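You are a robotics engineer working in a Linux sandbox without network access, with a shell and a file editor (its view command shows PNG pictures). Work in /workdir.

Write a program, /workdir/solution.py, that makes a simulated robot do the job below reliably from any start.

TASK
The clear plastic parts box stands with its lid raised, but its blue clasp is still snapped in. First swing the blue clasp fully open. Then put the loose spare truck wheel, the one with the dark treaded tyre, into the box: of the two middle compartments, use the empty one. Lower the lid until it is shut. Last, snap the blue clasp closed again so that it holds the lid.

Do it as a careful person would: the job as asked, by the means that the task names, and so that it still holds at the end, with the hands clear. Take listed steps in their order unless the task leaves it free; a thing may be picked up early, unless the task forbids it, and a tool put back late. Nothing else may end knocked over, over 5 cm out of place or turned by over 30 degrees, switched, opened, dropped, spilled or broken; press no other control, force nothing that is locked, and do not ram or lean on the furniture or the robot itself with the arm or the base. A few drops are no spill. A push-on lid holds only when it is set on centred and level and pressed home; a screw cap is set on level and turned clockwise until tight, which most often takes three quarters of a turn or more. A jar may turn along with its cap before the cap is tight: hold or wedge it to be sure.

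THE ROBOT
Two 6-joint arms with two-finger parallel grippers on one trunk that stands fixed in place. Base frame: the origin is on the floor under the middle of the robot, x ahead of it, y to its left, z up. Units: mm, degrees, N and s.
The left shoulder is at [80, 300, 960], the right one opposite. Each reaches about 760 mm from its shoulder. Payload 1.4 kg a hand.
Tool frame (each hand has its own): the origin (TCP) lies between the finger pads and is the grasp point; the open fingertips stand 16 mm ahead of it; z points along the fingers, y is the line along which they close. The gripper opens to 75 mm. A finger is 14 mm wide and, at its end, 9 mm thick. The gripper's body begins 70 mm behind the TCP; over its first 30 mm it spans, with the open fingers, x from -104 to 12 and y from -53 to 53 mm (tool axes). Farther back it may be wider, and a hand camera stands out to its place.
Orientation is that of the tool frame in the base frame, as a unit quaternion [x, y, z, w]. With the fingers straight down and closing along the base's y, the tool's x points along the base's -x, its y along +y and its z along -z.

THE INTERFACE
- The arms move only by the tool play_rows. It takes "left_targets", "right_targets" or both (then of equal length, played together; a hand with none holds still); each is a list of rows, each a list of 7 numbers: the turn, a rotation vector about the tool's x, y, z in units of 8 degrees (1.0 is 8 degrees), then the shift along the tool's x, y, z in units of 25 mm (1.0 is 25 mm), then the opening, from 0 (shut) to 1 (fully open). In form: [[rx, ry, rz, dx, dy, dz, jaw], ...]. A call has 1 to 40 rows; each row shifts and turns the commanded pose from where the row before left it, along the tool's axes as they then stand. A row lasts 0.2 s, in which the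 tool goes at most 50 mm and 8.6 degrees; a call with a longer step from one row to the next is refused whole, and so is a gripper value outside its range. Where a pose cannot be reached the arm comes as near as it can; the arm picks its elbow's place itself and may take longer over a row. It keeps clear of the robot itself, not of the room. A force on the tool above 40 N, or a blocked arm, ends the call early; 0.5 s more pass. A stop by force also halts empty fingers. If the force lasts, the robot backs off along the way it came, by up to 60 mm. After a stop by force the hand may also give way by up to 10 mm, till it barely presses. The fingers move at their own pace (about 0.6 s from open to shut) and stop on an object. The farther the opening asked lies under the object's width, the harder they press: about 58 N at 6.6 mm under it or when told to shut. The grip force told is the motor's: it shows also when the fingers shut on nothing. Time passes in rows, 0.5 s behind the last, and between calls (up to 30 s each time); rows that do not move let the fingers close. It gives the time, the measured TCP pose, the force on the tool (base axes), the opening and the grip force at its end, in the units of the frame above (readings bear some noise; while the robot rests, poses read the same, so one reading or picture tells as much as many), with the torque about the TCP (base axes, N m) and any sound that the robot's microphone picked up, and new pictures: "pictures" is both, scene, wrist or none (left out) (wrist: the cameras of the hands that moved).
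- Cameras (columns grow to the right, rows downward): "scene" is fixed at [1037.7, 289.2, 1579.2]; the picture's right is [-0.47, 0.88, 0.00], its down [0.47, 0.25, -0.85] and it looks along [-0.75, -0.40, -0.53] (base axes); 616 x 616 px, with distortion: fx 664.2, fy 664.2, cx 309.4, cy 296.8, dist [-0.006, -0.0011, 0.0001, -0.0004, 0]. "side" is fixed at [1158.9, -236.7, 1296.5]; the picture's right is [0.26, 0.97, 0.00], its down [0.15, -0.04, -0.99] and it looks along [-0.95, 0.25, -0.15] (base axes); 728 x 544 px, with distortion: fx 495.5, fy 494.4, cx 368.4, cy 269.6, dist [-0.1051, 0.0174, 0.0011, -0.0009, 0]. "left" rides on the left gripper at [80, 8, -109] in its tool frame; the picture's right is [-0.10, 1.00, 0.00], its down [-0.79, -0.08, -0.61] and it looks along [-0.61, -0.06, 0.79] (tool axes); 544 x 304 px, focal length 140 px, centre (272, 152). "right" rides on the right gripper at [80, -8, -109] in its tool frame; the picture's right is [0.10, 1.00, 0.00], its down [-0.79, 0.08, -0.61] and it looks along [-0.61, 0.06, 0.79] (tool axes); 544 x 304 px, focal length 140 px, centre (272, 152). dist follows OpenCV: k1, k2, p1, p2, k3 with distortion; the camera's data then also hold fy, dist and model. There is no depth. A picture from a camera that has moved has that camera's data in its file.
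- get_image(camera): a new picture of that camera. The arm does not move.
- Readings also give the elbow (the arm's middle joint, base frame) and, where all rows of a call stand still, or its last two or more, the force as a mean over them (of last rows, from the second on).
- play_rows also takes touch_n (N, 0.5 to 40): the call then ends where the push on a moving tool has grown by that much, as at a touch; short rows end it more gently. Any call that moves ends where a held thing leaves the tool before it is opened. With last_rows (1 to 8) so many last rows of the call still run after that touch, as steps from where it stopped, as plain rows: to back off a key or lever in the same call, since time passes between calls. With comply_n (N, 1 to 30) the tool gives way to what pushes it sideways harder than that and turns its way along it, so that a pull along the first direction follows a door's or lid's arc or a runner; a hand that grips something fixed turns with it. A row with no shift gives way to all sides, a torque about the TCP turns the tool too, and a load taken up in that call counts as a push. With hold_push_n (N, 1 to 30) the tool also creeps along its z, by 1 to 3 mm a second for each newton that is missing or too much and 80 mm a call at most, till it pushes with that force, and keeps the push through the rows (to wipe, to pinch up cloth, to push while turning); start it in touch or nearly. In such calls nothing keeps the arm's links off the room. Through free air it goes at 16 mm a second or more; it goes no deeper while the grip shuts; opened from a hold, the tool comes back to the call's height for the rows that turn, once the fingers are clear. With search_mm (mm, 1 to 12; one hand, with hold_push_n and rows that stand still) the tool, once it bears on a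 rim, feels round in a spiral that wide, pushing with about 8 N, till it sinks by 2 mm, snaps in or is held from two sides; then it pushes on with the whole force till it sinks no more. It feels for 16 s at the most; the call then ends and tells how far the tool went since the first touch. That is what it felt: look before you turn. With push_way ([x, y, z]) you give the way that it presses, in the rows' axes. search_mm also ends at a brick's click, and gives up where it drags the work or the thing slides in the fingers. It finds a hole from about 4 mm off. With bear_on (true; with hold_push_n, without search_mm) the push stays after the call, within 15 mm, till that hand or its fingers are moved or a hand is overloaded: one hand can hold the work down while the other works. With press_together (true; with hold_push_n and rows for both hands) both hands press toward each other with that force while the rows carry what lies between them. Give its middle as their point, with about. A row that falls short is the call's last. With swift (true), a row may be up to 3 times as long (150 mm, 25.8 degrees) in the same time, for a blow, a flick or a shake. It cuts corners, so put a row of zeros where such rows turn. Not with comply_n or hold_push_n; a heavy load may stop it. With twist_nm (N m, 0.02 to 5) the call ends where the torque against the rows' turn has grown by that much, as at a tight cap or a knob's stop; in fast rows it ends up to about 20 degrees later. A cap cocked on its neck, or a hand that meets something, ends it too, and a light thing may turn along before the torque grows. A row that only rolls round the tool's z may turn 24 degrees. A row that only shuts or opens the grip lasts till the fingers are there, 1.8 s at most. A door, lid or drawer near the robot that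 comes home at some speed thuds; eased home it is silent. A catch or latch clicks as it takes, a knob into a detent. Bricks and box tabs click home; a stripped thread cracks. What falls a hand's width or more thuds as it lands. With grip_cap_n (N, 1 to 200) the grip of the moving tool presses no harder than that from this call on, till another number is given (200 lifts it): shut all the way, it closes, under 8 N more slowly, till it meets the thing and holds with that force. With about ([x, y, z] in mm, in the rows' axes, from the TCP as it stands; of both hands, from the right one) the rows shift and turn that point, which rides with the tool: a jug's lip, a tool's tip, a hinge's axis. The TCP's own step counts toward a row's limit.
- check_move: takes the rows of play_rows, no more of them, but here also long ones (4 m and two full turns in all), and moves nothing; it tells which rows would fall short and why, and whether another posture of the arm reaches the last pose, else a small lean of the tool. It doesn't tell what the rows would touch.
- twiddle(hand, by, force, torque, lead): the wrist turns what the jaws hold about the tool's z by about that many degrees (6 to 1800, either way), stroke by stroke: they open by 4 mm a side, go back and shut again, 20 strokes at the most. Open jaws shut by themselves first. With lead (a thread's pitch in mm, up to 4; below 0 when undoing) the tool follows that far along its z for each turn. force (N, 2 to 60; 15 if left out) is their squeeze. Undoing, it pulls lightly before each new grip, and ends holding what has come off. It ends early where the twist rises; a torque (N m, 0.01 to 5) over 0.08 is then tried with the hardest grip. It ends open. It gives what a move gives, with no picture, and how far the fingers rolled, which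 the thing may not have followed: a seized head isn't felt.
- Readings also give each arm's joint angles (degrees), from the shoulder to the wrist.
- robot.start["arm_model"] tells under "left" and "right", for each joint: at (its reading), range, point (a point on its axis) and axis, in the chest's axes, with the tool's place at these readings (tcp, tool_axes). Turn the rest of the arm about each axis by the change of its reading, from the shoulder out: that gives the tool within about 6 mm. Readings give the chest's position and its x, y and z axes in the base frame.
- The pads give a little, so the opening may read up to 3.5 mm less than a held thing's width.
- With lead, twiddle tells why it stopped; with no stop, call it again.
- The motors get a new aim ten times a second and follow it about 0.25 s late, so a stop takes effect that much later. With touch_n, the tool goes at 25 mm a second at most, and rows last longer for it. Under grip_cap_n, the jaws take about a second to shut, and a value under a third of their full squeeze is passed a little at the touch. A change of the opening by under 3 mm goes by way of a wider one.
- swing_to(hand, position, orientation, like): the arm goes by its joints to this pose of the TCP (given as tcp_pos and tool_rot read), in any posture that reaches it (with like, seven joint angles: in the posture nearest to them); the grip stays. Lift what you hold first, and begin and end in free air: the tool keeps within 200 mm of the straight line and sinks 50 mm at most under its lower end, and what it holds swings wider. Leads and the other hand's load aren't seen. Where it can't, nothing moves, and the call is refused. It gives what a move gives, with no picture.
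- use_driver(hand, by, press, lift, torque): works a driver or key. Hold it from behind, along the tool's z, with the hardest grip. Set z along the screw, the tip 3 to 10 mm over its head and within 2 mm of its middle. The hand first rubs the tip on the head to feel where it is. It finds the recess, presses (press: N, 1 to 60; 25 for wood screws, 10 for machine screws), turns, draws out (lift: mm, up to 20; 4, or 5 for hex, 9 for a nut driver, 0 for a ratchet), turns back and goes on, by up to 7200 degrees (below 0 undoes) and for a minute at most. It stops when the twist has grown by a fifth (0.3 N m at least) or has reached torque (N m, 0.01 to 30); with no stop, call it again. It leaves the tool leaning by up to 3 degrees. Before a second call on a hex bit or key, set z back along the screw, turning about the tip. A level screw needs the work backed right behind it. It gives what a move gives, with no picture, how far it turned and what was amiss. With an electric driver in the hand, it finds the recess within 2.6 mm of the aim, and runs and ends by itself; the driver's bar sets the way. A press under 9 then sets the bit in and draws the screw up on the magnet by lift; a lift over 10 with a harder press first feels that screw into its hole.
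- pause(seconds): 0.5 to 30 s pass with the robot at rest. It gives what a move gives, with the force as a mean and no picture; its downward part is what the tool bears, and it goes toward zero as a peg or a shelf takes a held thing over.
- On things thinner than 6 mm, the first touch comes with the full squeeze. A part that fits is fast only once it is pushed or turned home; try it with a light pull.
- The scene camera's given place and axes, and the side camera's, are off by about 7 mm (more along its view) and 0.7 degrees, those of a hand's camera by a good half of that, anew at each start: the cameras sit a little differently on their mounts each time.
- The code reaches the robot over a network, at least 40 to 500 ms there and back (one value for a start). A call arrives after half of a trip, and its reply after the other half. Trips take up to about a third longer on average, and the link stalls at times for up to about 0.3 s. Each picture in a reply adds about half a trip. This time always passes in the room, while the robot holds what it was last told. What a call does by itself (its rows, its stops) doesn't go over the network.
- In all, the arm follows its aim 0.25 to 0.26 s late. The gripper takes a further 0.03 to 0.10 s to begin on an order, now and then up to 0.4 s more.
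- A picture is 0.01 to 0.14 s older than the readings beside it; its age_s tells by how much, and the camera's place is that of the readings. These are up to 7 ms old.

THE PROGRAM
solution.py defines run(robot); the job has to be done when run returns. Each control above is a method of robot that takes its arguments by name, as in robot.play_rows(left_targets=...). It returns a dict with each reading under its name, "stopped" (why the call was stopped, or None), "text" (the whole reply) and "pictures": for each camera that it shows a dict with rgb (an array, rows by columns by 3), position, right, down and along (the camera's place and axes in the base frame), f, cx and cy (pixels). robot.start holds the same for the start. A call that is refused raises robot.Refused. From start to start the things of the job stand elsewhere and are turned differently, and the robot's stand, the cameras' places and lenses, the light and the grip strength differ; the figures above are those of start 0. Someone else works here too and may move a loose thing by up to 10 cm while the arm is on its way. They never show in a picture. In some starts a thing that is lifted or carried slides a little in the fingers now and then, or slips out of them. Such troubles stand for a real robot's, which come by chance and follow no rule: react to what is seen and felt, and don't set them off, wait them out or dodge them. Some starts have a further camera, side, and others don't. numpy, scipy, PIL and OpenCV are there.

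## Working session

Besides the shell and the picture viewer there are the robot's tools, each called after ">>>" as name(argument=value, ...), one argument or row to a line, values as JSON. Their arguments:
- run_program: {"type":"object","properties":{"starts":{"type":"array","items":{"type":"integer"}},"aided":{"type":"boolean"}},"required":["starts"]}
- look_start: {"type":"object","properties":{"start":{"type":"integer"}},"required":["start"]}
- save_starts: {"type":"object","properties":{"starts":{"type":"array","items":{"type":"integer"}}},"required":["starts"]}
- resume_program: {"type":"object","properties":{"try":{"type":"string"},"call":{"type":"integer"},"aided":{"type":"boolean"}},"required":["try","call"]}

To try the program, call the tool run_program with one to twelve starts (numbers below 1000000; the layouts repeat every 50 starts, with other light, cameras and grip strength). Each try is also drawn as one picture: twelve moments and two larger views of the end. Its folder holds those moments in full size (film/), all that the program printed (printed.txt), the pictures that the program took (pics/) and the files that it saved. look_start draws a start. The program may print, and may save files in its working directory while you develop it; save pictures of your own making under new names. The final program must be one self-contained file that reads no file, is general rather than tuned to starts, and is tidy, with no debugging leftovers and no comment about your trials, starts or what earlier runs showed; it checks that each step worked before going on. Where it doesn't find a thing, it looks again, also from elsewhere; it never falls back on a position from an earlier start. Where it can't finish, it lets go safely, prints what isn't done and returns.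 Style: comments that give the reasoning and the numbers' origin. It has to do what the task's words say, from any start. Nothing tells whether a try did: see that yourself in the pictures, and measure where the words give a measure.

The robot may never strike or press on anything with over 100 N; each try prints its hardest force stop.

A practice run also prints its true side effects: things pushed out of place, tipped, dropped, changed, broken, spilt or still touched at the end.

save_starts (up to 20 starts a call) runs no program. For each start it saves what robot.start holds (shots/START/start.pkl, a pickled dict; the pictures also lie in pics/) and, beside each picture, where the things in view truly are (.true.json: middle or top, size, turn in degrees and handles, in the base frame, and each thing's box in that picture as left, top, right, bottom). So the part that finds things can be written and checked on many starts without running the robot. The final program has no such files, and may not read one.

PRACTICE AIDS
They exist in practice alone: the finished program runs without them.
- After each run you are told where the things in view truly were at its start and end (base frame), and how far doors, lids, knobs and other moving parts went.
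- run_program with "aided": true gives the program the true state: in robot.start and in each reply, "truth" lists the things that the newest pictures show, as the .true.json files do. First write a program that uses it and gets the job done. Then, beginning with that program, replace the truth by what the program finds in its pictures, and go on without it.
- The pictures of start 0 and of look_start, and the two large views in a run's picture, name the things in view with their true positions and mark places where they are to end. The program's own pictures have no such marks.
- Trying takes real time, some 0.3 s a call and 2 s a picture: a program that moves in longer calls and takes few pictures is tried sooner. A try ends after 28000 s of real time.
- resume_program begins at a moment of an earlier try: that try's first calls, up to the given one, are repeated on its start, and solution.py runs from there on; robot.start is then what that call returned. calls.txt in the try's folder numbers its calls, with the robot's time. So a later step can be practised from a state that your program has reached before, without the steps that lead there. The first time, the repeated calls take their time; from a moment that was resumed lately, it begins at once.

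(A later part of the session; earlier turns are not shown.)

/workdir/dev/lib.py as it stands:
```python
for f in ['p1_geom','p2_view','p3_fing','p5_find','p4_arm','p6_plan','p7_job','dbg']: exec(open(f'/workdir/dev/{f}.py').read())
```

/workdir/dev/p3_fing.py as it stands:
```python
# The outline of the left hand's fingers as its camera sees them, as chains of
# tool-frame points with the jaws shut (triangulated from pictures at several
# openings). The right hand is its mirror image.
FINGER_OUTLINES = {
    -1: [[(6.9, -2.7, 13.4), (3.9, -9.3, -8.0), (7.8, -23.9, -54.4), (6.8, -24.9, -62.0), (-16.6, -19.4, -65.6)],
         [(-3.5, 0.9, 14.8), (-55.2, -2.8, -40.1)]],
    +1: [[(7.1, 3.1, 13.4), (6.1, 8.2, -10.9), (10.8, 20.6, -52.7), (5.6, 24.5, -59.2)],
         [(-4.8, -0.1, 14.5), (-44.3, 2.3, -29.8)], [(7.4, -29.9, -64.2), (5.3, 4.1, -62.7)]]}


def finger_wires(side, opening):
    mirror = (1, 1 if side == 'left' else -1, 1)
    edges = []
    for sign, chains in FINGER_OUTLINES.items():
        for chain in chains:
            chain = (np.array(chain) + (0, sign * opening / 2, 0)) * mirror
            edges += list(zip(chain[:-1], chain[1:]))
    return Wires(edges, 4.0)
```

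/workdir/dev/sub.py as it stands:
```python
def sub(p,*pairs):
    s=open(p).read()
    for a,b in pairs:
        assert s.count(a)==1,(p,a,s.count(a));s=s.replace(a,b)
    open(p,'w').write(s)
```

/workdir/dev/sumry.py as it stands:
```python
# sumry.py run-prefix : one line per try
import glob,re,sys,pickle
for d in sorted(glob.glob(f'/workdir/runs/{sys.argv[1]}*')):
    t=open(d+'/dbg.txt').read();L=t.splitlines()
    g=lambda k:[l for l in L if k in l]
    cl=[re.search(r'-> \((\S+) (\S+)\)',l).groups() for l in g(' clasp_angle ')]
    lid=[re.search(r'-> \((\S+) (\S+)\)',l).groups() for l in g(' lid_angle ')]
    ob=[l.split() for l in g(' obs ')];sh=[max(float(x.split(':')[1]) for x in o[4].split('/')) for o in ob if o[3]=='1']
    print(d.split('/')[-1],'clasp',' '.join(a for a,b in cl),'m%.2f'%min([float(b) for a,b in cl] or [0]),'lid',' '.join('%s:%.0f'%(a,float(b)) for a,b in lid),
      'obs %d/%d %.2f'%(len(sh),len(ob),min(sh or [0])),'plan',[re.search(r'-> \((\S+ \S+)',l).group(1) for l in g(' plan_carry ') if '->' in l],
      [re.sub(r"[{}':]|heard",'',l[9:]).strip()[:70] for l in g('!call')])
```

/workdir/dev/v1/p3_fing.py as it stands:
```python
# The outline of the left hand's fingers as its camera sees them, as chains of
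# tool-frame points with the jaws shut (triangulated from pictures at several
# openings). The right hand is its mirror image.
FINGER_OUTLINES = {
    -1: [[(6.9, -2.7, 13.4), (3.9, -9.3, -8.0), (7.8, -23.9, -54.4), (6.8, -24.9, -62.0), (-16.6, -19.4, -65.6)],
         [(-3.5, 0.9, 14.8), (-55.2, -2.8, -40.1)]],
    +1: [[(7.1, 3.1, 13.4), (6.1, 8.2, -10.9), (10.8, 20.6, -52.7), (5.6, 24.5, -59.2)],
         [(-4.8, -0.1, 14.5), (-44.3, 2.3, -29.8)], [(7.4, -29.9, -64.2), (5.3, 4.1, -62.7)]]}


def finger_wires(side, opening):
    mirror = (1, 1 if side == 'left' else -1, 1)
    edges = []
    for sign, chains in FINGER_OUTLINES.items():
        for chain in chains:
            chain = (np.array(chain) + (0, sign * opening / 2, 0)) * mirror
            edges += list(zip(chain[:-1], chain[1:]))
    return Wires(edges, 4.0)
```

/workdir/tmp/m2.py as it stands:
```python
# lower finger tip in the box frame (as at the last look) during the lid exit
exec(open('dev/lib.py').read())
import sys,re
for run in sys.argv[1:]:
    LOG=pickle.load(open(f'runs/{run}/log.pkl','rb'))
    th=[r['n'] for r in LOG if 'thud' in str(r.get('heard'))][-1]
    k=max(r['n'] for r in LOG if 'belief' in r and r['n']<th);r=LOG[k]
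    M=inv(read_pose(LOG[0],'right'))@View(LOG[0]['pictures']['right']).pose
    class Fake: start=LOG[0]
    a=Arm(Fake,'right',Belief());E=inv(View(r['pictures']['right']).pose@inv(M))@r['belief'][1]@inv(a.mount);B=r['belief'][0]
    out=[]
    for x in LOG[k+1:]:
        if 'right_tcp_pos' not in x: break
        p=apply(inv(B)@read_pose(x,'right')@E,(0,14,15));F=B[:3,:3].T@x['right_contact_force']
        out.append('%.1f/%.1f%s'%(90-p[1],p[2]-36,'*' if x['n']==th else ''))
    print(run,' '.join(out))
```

>>> run_program(
  starts=[3,4,5,9,17,32,46,48],
  aided=true,
)

```text
start 3: the program ran to its end; ended at 323 s after 152 calls; force stops 0; side effects: none; picture: runs/014_start3/film.png
truly, at the start (base frame, mm): parts box clasp middle [457.0, 23.0, 891.0], turned to 0.0 degrees (shut 0.0, open 70.0); spare truck wheel middle [671.0, 255.0, 874.0], turned -103.0 degrees; middle right compartment top [542.0, -104.0, 863.0], turned -148.0 degrees; parts box lid middle [650.0, -192.0, 1042.0], turned to 85.0 degrees (shut 0.0, open 105.0); washer middle [489.0, -58.0, 865.0], turned -147.0 degrees; clear parts box middle [580.0, -80.0, 878.0], turned -148.0 degrees; washer middle [491.0, -23.0, 865.0], turned -147.0 degrees; blue spare wheel hub middle [666.0, -162.0, 873.0], turned -127.0 degrees; washer middle [494.0, 11.0, 865.0], turned -147.0 degrees; ball bearing middle [612.0, -72.0, 867.0], turned -147.0 degrees; nut middle [579.0, 49.0, 868.0], turned -147.0 degrees; nut middle [568.0, 24.0, 868.0], turned -122.0 degrees; grey spare wheel hub middle [671.0, -112.0, 873.0], turned -147.0 degrees; nut middle [558.0, -2.0, 868.0], turned -97.0 degrees; ball bearing middle [626.0, -39.0, 867.0], turned -147.0 degrees; sponge middle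 [795.0, -250.0, 876.0]
truly, at the end (base frame, mm): parts box clasp middle [455.0, 21.0, 891.0], turned to 0.0 degrees (shut 0.0, open 70.0); spare truck wheel middle [548.0, -106.0, 878.0], turned -123.0 degrees; middle right compartment top [543.0, -104.0, 863.0], turned -147.0 degrees; parts box lid middle [579.0, -78.0, 898.0], turned to -0.0 degrees (shut 0.0, open 105.0)
truly, parts that move: parts box clasp turns from 0 (shut) to 70 (open) degrees: 0 at the start, 0 to 70 on the way, 0 at the end; parts box lid turns from 0 (shut) to 105 (open) degrees: 85 at the start, -0 to 85 on the way, -0 at the end
Done.

start 4: the program ran to its end; ended at 325 s after 144 calls; force stops 0; side effects: none; picture: runs/014_start4/film.png
truly, at the start (base frame, mm): parts box clasp middle [391.0, 103.0, 891.0], turned to 0.0 degrees (shut 0.0, open 70.0); spare truck wheel middle [483.0, 369.0, 874.0], turned 99.0 degrees; middle right compartment top [476.0, -24.0, 863.0], turned -148.0 degrees; parts box lid middle [584.0, -112.0, 1042.0], turned to 85.0 degrees (shut 0.0, open 105.0); nut middle [513.0, 129.0, 868.0], turned -147.0 degrees; washer middle [428.0, 91.0, 865.0], turned -147.0 degrees; nut middle [502.0, 104.0, 868.0], turned -122.0 degrees; nut middle [492.0, 78.0, 868.0], turned -97.0 degrees; washer middle [425.0, 57.0, 865.0], turned -147.0 degrees; washer middle [423.0, 22.0, 865.0], turned -147.0 degrees; sponge middle [695.0, -300.0, 876.0]; blue spare wheel hub middle [600.0, -82.0, 873.0], turned -127.0 degrees; ball bearing middle [560.0, 41.0, 867.0], turned -147.0 degrees; clear parts box middle [514.0, 0.0, 878.0], turned -148.0 degrees; ball bearing middle [546.0, 8.0, 867.0], turned -147.0 degrees; white USB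 test lamp middle [731.0, 231.0, 864.0], turned 105.0 degrees
truly, at the end (base frame, mm): parts box clasp middle [392.0, 105.0, 891.0], turned to 0.0 degrees (shut 0.0, open 70.0); spare truck wheel middle [478.0, -22.0, 878.0], turned 82.0 degrees; middle right compartment top [476.0, -23.0, 863.0], turned -148.0 degrees; parts box lid middle [513.0, 3.0, 898.0], turned to -0.0 degrees (shut 0.0, open 105.0); washer middle [428.0, 93.0, 865.0], turned -147.0 degrees; nut middle [514.0, 130.0, 868.0], turned -147.0 degrees; nut middle [503.0, 105.0, 868.0], turned -122.0 degrees; washer middle [426.0, 58.0, 865.0], turned -147.0 degrees; failed grey print with shifted layers middle [656.0, 581.0, 867.0], turned 164.0 degrees; nut middle [493.0, 80.0, 868.0], turned -97.0 degrees
truly, parts that move: parts box clasp turns from 0 (shut) to 70 (open) degrees: 0 at the start, 0 to 70 on the way, 0 at the end; parts box lid turns from 0 (shut) to 105 (open) degrees: 85 at the start, -0 to 85 on the way, -0 at the end
Done.

start 5: the program ran to its end; ended at 322 s after 152 calls; force stops 0; side effects: none; picture: runs/014_start5/film.png
truly, at the start (base frame, mm): parts box clasp middle [459.0, 153.0, 891.0], turned to 0.0 degrees (shut 0.0, open 70.0); spare truck wheel middle [552.0, 386.0, 874.0], turned -23.0 degrees; middle right compartment top [544.0, 26.0, 863.0], turned -148.0 degrees; parts box lid middle [652.0, -62.0, 1042.0], turned to 85.0 degrees (shut 0.0, open 105.0); washer middle [496.0, 141.0, 865.0], turned -147.0 degrees; washer middle [493.0, 107.0, 865.0], turned -147.0 degrees; nut middle [581.0, 179.0, 868.0], turned -147.0 degrees; nut middle [570.0, 154.0, 868.0], turned -122.0 degrees; nut middle [560.0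, 128.0, 868.0], turned -97.0 degrees; washer middle [491.0, 72.0, 865.0], turned -147.0 degrees; clear parts box middle [582.0, 50.0, 878.0], turned -148.0 degrees; ball bearing middle [628.0, 91.0, 867.0], turned -147.0 degrees; ball bearing middle [614.0, 58.0, 867.0], turned -147.0 degrees; sponge middle [745.0, -250.0, 876.0]; blue spare wheel hub middle [668.0, -32.0, 873.0], turned -127.0 degrees; soldering iron stand middle [765.0, -450.0, 882.0], turned 90.0 degrees
truly, at the end (base frame, mm): parts box clasp middle [461.0, 152.0, 891.0], turned to 0.0 degrees (shut 0.0, open 70.0); spare truck wheel middle [554.0, 26.0, 878.0], turned -33.0 degrees; middle right compartment top [546.0, 25.0, 863.0], turned -148.0 degrees; parts box lid middle [583.0, 51.0, 898.0], turned to -0.0 degrees (shut 0.0, open 105.0); washer middle [498.0, 140.0, 865.0], turned -147.0 degrees; washer middle [495.0, 106.0, 865.0], turned -147.0 degrees; nut middle [583.0, 178.0, 868.0], turned -147.0 degrees; nut middle [572.0, 153.0, 868.0], turned -122.0 degrees; nut middle [562.0, 128.0, 868.0], turned -97.0 degrees; washer middle [493.0, 72.0, 865.0], turned -147.0 degrees
truly, parts that move: parts box clasp turns from 0 (shut) to 70 (open) degrees: 0 at the start, 0 to 70 on the way, 0 at the end; parts box lid turns from 0 (shut) to 105 (open) degrees: 85 at the start, -0 to 85 on the way, -0 at the end
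Done.

start 9: the program ran to its end; ended at 434 s after 183 calls; force stops 0; side effects: none; picture: runs/014_start9/film.png
truly, at the start (base frame, mm): parts box clasp middle [457.0, -47.0, 891.0], turned to 0.0 degrees (shut 0.0, open 70.0); spare truck wheel middle [671.0, 103.0, 874.0], turned -44.0 degrees; middle right compartment top [542.0, -174.0, 863.0], turned -148.0 degrees; parts box lid middle [650.0, -262.0, 1042.0], turned to 85.0 degrees (shut 0.0, open 105.0); washer middle [489.0, -128.0, 865.0], turned -147.0 degrees; washer middle [491.0, -93.0, 865.0], turned -147.0 degrees; clear parts box middle [580.0, -150.0, 878.0], turned -148.0 degrees; washer middle [494.0, -59.0, 865.0], turned -147.0 degrees; ball bearing middle [612.0, -142.0, 867.0], turned -147.0 degrees; blue spare wheel hub middle [666.0, -232.0, 873.0], turned -127.0 degrees; nut middle [558.0, -72.0, 868.0], turned -97.0 degrees; grey spare wheel hub middle [671.0, -182.0, 873.0], turned -147.0 degrees; ball bearing middle [626.0, -109.0, 867.0], turned -147.0 degrees; nut middle [568.0, -46.0, 868.0], turned -122.0 degrees; nut middle [579.0, -21.0, 868.0], turned -147.0 degrees; sponge middle [795.0, -350.0, 876.0]
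truly, at the end (base frame, mm): parts box clasp middle [459.0, -52.0, 891.0], turned to 0.0 degrees (shut 0.0, open 70.0); spare truck wheel middle [549.0, -181.0, 878.0], turned -72.0 degrees; middle right compartment top [545.0, -178.0, 863.0], turned -148.0 degrees; parts box lid middle [582.0, -153.0, 898.0], turned to -0.0 degrees (shut 0.0, open 105.0); washer middle [492.0, -132.0, 865.0], turned -146.0 degrees; washer middle [494.0, -98.0, 865.0], turned -146.0 degrees; clear parts box middle [583.0, -154.0, 878.0], turned -148.0 degrees
truly, parts that move: parts box clasp turns from 0 (shut) to 70 (open) degrees: 0 at the start, 0 to 70 on the way, 0 at the end; parts box lid turns from 0 (shut) to 105 (open) degrees: 85 at the start, -0 to 85 on the way, -0 at the end
Trying to put the wheel into its compartment: the wheel is not where it was.
Done.

start 17: the program ran to its end; ended at 393 s after 155 calls; force stops 0; side effects: none; picture: runs/014_start17/film.png
truly, at the start (base frame, mm): parts box clasp middle [457.0, 51.0, 891.0], turned to 0.0 degrees (shut 0.0, open 70.0); spare truck wheel middle [692.0, 197.0, 874.0], turned 78.0 degrees; middle right compartment top [542.0, -76.0, 863.0], turned -148.0 degrees; parts box lid middle [650.0, -164.0, 1042.0], turned to 85.0 degrees (shut 0.0, open 105.0); washer middle [494.0, 39.0, 865.0], turned -147.0 degrees; washer middle [489.0, -30.0, 865.0], turned -147.0 degrees; nut middle [579.0, 77.0, 868.0], turned -147.0 degrees; nut middle [568.0, 52.0, 868.0], turned -122.0 degrees; clear parts box middle [580.0, -52.0, 878.0], turned -148.0 degrees; washer middle [491.0, 5.0, 865.0], turned -147.0 degrees; blue spare wheel hub middle [666.0, -134.0, 873.0], turned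 -127.0 degrees; nut middle [558.0, 26.0, 868.0], turned -97.0 degrees; ball bearing middle [612.0, -44.0, 867.0], turned -147.0 degrees; grey spare wheel hub middle [671.0, -84.0, 873.0], turned -147.0 degrees; ball bearing middle [626.0, -11.0, 867.0], turned -147.0 degrees; failed grey print with shifted layers middle [756.0, 431.0, 867.0], turned 164.0 degrees
truly, at the end (base frame, mm): parts box clasp middle [460.0, 47.0, 891.0], turned to 0.0 degrees (shut 0.0, open 70.0); spare truck wheel middle [553.0, -83.0, 878.0], turned 78.0 degrees; middle right compartment top [546.0, -79.0, 863.0], turned -148.0 degrees; parts box lid middle [582.0, -54.0, 898.0], turned to -0.0 degrees (shut 0.0, open 105.0)
truly, parts that move: parts box clasp turns from 0 (shut) to 70 (open) degrees: 0 at the start, 0 to 70 on the way, 0 at the end; parts box lid turns from 0 (shut) to 105 (open) degrees: 85 at the start, -0 to 85 on the way, -0 at the end
Done.

start 32: the program ran to its end; ended at 326 s after 139 calls; force stops 0; side effects: none; picture: runs/014_start32/film.png
truly, at the start (base frame, mm): parts box clasp middle [457.0, 31.0, 891.0], turned to 0.0 degrees (shut 0.0, open 70.0); spare truck wheel middle [629.0, 262.0, 874.0], turned -170.0 degrees; middle right compartment top [542.0, -96.0, 863.0], turned -148.0 degrees; parts box lid middle [650.0, -184.0, 1042.0], turned to 85.0 degrees (shut 0.0, open 105.0); washer middle [489.0, -50.0, 865.0], turned -147.0 degrees; clear parts box middle [580.0, -72.0, 878.0], turned -148.0 degrees; washer middle [494.0, 19.0, 865.0], turned -147.0 degrees; washer middle [491.0, -15.0, 865.0], turned -147.0 degrees; nut middle [579.0, 57.0, 868.0], turned -147.0 degrees; blue spare wheel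 hub middle [666.0, -154.0, 873.0], turned -127.0 degrees; nut middle [568.0, 32.0, 868.0], turned -122.0 degrees; ball bearing middle [612.0, -64.0, 867.0], turned -147.0 degrees; nut middle [558.0, 6.0, 868.0], turned -97.0 degrees; grey spare wheel hub middle [671.0, -104.0, 873.0], turned -147.0 degrees; ball bearing middle [626.0, -31.0, 867.0], turned -147.0 degrees; sponge middle [795.0, -300.0, 876.0]
truly, at the end (base frame, mm): parts box clasp middle [458.0, 31.0, 891.0], turned to 0.1 degrees (shut 0.0, open 70.0); spare truck wheel middle [549.0, -102.0, 878.0], turned 154.0 degrees; middle right compartment top [543.0, -95.0, 863.0], turned -148.0 degrees; parts box lid middle [580.0, -70.0, 898.0], turned to -0.0 degrees (shut 0.0, open 105.0)
truly, parts that move: parts box clasp turns from 0 (shut) to 70 (open) degrees: 0 at the start, 0 to 70 on the way, 0.1 at the end; parts box lid turns from 0 (shut) to 105 (open) degrees: 85 at the start, -0 to 85 on the way, -0 at the end
Done.

start 46: the program ran to its end; ended at 320 s after 149 calls; force stops 0; side effects: none; picture: runs/014_start46/film.png
truly, at the start (base frame, mm): parts box clasp middle [407.0, -134.0, 891.0], turned to 0.0 degrees (shut 0.0, open 70.0); spare truck wheel middle [529.0, 46.0, 874.0], turned -60.0 degrees; middle right compartment top [492.0, -261.0, 863.0], turned -148.0 degrees; parts box lid middle [600.0, -349.0, 1042.0], turned to 85.0 degrees (shut 0.0, open 105.0); washer middle [439.0, -215.0, 865.0], turned -147.0 degrees; washer middle [441.0, -180.0, 865.0], turned -147.0 degrees; clear parts box middle [530.0, -237.0, 878.0], turned -148.0 degrees; washer middle [444.0, -146.0, 865.0], turned -147.0 degrees; ball bearing middle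 [562.0, -229.0, 867.0], turned -147.0 degrees; nut middle [508.0, -159.0, 868.0], turned -97.0 degrees; nut middle [518.0, -133.0, 868.0], turned -122.0 degrees; ball bearing middle [576.0, -196.0, 867.0], turned -147.0 degrees; blue spare wheel hub middle [616.0, -319.0, 873.0], turned -127.0 degrees; grey spare wheel hub middle [621.0, -269.0, 873.0], turned -147.0 degrees; nut middle [529.0, -108.0, 868.0], turned -147.0 degrees; sponge middle [745.0, -350.0, 876.0]
truly, at the end (base frame, mm): parts box clasp middle [407.0, -135.0, 891.0], turned to 0.0 degrees (shut 0.0, open 70.0); spare truck wheel middle [498.0, -262.0, 878.0], turned -106.0 degrees; middle right compartment top [492.0, -261.0, 863.0], turned -148.0 degrees; parts box lid middle [529.0, -236.0, 898.0], turned to -0.0 degrees (shut 0.0, open 105.0); washer middle [440.0, -215.0, 865.0], turned -146.0 degrees; washer middle [442.0, -181.0, 865.0], turned -146.0 degrees; clear parts box middle [530.0, -237.0, 878.0], turned -148.0 degrees; washer middle [444.0, -146.0, 865.0], turned -146.0 degrees; ball bearing middle [562.0, -229.0, 867.0], turned -146.0 degrees; blue spare wheel hub middle [617.0, -319.0, 873.0], turned -126.0 degrees; nut middle [509.0, -159.0, 868.0], turned -96.0 degrees; grey spare wheel hub middle [621.0, -269.0, 873.0], turned -146.0 degrees; ball bearing middle [577.0, -196.0, 867.0], turned -146.0 degrees; nut middle [519.0, -134.0, 868.0], turned -121.0 degrees; nut middle [529.0, -108.0, 868.0], turned -146.0 degrees
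truly, parts that move: parts box clasp turns from 0 (shut) to 70 (open) degrees: 0 at the start, 0 to 70 on the way, 0 at the end; parts box lid turns from 0 (shut) to 105 (open) degrees: 85 at the start, -0 to 85 on the way, -0 at the end
Done.

start 48: the program ran to its end; ended at 408 s after 179 calls; force stops 0; side effects: none; picture: runs/014_start48/film.png
truly, at the start (base frame, mm): parts box clasp middle [457.0, -18.0, 891.0], turned to 0.0 degrees (shut 0.0, open 70.0); spare truck wheel middle [605.0, 266.0, 874.0], turned -64.0 degrees; middle right compartment top [542.0, -145.0, 863.0], turned -148.0 degrees; parts box lid middle [650.0, -233.0, 1042.0], turned to 85.0 degrees (shut 0.0, open 105.0); washer middle [489.0, -99.0, 865.0], turned -147.0 degrees; washer middle [491.0, -64.0, 865.0], turned -147.0 degrees; clear parts box middle [580.0, -121.0, 878.0], turned -148.0 degrees; ball bearing middle [612.0, -113.0, 867.0], turned -147.0 degrees; blue spare wheel hub middle [666.0, -203.0, 873.0], turned -127.0 degrees; washer middle [494.0, -30.0, 865.0], turned -147.0 degrees; nut middle [558.0, -43.0, 868.0], turned -97.0 degrees; grey spare wheel hub middle [671.0, -153.0, 873.0], turned -147.0 degrees; ball bearing middle [626.0, -80.0, 867.0], turned -147.0 degrees; nut middle [568.0, -17.0, 868.0], turned -122.0 degrees; nut middle [579.0, 8.0, 868.0], turned -147.0 degrees; sponge middle [795.0, -250.0, 876.0]
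truly, at the end (base frame, mm): parts box clasp middle [463.0, -29.0, 891.0], turned to 0.0 degrees (shut 0.0, open 70.0); spare truck wheel middle [555.0, -155.0, 878.0], turned -110.0 degrees; middle right compartment top [549.0, -156.0, 863.0], turned -148.0 degrees; parts box lid middle [585.0, -130.0, 898.0], turned to -0.0 degrees (shut 0.0, open 105.0); washer middle [496.0, -109.0, 865.0], turned -146.0 degrees
truly, parts that move: parts box clasp turns from 0 (shut) to 70 (open) degrees: 0 at the start, 0 to 70 on the way, 0 at the end; parts box lid turns from 0 (shut) to 105 (open) degrees: 85 at the start, -0 to 85 on the way, -0 at the end
Done.
```

```bash
cd /workdir; python3 dev/sumry.py 014; grep -B5 -A12 'RAISED' runs/014_start9/dbg.txt | grep -v 'search_box\|lid_angle' | head -22 | cut -c1-150; cat > dev/moves.py <<'E'
# where the box moved (aided logs)
import glob,re,sys
for d in sorted(glob.glob(f'/workdir/runs/{sys.argv[1]}*')):
    last=None;out=[];ev=''
    for l in open(d+'/dbg.txt'):
        m=re.search(r'box \[(\S+), (\S+)\]',l)
        if m:
            p=(float(m[1]),float(m[2]))
            if last and abs(p[0]-last[0])+abs(p[1]-last[1])>2.5: out.append('%s %s(%d,%d)'%(l.split()[0],ev,p[0]-last[0],p[1]-last[1]))
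            last=p;ev=''
        else:
            k=re.search(r'swing_clasp|push_clasp|carry|thud|grip \(R 28',l)
            if k: ev=k[0]
    print(d.split('/')[-1],out)
E
python3 dev/moves.py 014;  python3 tmp/m2.py $(cd runs; ls -d 014*)
```

```text
014_start17 clasp 0 36 68 68 66 38 0 m0.90 lid 85:220 85:243 86:111 29:11 17.5:38 16.5:29 16.5:35 obs 21/21 0.53 plan ['L 50', 'L 50'] ['103  thud', '147  click']
014_start3 clasp 0 34 68 68 68 40 2 m0.91 lid 85:181 85:201 85.5:136 28.5:29 16.5:29 15.5:23 22.5:4 obs 18/20 0.54 plan ['L 50', 'L 50'] ['101  thud', '144  click']
014_start32 clasp 0 34 68 68 66 42 0 m0.91 lid 85.5:254 85:275 85.5:151 25.5:21 18.5:12 18:23 18.5:16 obs 19/19 0.52 plan ['L 45', 'L 45'] ['90  thud', '133  click']
014_start4 clasp 0 36 70 70 66 38 0 m0.87 lid 85:391 85:408 86:140 26:33 17.5:22 17.5:18 17:20 obs 19/19 0.59 plan ['L 30', 'L 30'] ['95  thud', '138  click']
014_start46 clasp 0 24 56 70 70 40 0 m0.93 lid 85.5:291 85.5:291 85:82 24.5:34 16.5:44 15.5:26 16.5:57 obs 17/19 0.51 plan ['R 40', 'R 40'] ['97  thud', '143  click']
014_start48 clasp 0 32 66 70 64 44 0 m0.92 lid 85:318 85:345 84:50 27:36 18:32 17.5:42 18:45 obs 25/25 0.58 plan ['L 30', 'L 30', 'L 30', 'R 45', 'R 45'] ['132  thud', '172  click']
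014_start5 clasp 0 36 70 68 68 40 0 m0.88 lid 85:239 85:251 86:95 27:26 17:18 16:20 17:18 obs 20/20 0.54 plan ['L 35', 'L 35'] ['99  thud', '145  click']
014_start9 clasp 0 32 62 66 66 40 0 m0.88 lid 85:328 84:280 84:288 85:146 26:19 17:24 16.5:33 17:33 obs 26/26 0.45 plan ['L 50', 'L 50', 'R 45', 'R 45', 'R 25', 'R 20'] ['135  thud', '175  click']
96 grip (R 67) -> None w 66.4
98 carry (R [201.9 -81.2  13.7] -99.6 45 -122 [-5.  39.4 30. ]) -> None 
99 obs r 1 1170:0.77/1174:0.77 n0.7 d [ 1.7  0.  -0.1] at [ 0. 46. 80.] | c 70.0 l 84.4 box [582.0, -154.0] -147.0 w [-4.1 43.2 18. ]
99 search_wheel (. . .) -> ([-4.  43.4 17. ] 0.694) 
99 fit_wheel d [-1.1 -0.7  0.4 -0.7 -1.2] 0.48
99 wheel_near RAISED Failed('the wheel is not where it was')
99 stow_wheel RAISED Failed('the wheel is not where it was')
100 grip (R 75) -> None w 74.5
104 find_box () -> None 
106 search_wheel (. . .) -> ([-5.3 43.8 13.5] 0.762) 
106 search_wheel (. . .) -> ([-0.7 35.2 13.5] 0.819) 
106 find_wheel () -> [-0.7 35.2 13.5] 
106 plan_carry ([-0.7 35.2 43.5]) -> (R 25 -108 -124 [-2.5 39.4 24. ]) 
108 obs r 1 454:0.55/454:0.55/454:0.55 n0.8 d [-3.6 -0.8  7.2] at [ -4. 194. 175.] | c 70.0 l 84.4 box [582.0, -154.0] -147.0 w [-4.1 43.2 18. ]
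108 plan_carry ([-0.7 35.2 43.5]) -> (R 20 -108 -123 [-2.5 39.4 21. ]) 
110 obs r 1 1263:0.77/1263:0.77 n0.4 d [ 0.5  0.3 -0.6] at [-1. 38. 96.] | c 70.0 l 84.4 box [582.0, -154.0] -147.0 w [-4.1 43.2 18. ]
014_start17 ['20 swing_clasp(1,-2)']
014_start3 []
014_start32 []
014_start4 []
014_start46 []
014_start48 ['20 swing_clasp(2,-2)', '31 swing_clasp(3,-4)', '105 carry(1,-5)']
014_start5 []
014_start9 ['99 carry(1,-3)']
014_start17 12.0/9.8 11.4/10.1 7.9/13.3 5.5/9.7 2.2/8.0 2.3/7.9 2.1/8.2 1.2/7.3 -2.4/8.2* -2.3/8.0 -5.4/19.5 -27.7/30.6 2.0/90.5
014_start3 11.0/10.9 11.0/10.9 11.0/11.0 6.9/9.9 2.9/9.7 3.2/9.6 1.4/7.4 -1.0/9.0* -0.9/8.8 -5.8/19.1 -28.0/30.6 -35.5/55.7
014_start32 9.9/11.9 7.5/8.4 7.2/8.5 5.1/8.1 3.5/8.3 1.1/8.5 -2.3/7.1* -7.4/18.5 -29.7/29.5 -29.2/62.2
014_start4 10.2/14.5 10.2/14.7 9.8/12.2 8.1/9.6 5.8/7.8 3.9/7.8 -1.1/6.0 -1.1/5.9 -1.6/6.3 -3.9/11.1* -6.4/7.6 -11.0/16.5 -32.1/28.4 -34.3/60.5
014_start46 11.1/11.8 11.1/11.7 6.8/9.0 6.8/9.5 6.2/12.3 2.7/9.0 1.2/7.3 -1.6/9.0* -2.1/7.8 -7.4/17.0 -28.2/28.2 -20.4/66.1
014_start48 11.0/13.2 10.2/12.1 8.0/8.2 7.7/8.1 5.6/10.3 3.6/9.3 -0.7/6.8 -0.7/6.6 -0.8/7.2 -2.0/8.3 -5.9/7.5* -10.0/19.9 -32.0/30.1 -20.6/67.0
014_start5 11.5/11.6 11.4/12.1 9.3/9.5 8.0/8.7 3.6/8.3 0.7/7.0 -1.3/8.6* -2.8/9.5 -7.9/19.7 -28.6/30.6 -18.6/73.2
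014_start9 11.0/10.8 10.7/10.7 11.0/12.8 6.5/12.1 3.7/9.3 0.2/6.9 -1.2/8.3* -1.2/9.3 -5.7/20.2 -27.8/30.9 -20.9/65.3
```

```bash
cd /workdir && cat mk2.sh && wc -l dev/p*.py solution.py
```

```text
#!/bin/bash
# ./mk2.sh = with dev hook ; ./mk2.sh final = without
cd /workdir; H=dev/hook2.py; [ "$1" = final ] && H=
cat dev/p1_geom.py dev/p2_view.py dev/p3_fing.py dev/p5_find.py dev/p4_arm.py dev/p6_plan.py dev/p7_job.py $H > solution.py; python3 -m py_compile solution.py
   148 dev/p1_geom.py
   169 dev/p2_view.py
    20 dev/p3_fing.py
   263 dev/p4_arm.py
   161 dev/p4_arm_old.py
   140 dev/p5_find.py
    84 dev/p6_plan.py
   496 dev/p7_job.py
  1382 solution.py
  2863 total
```

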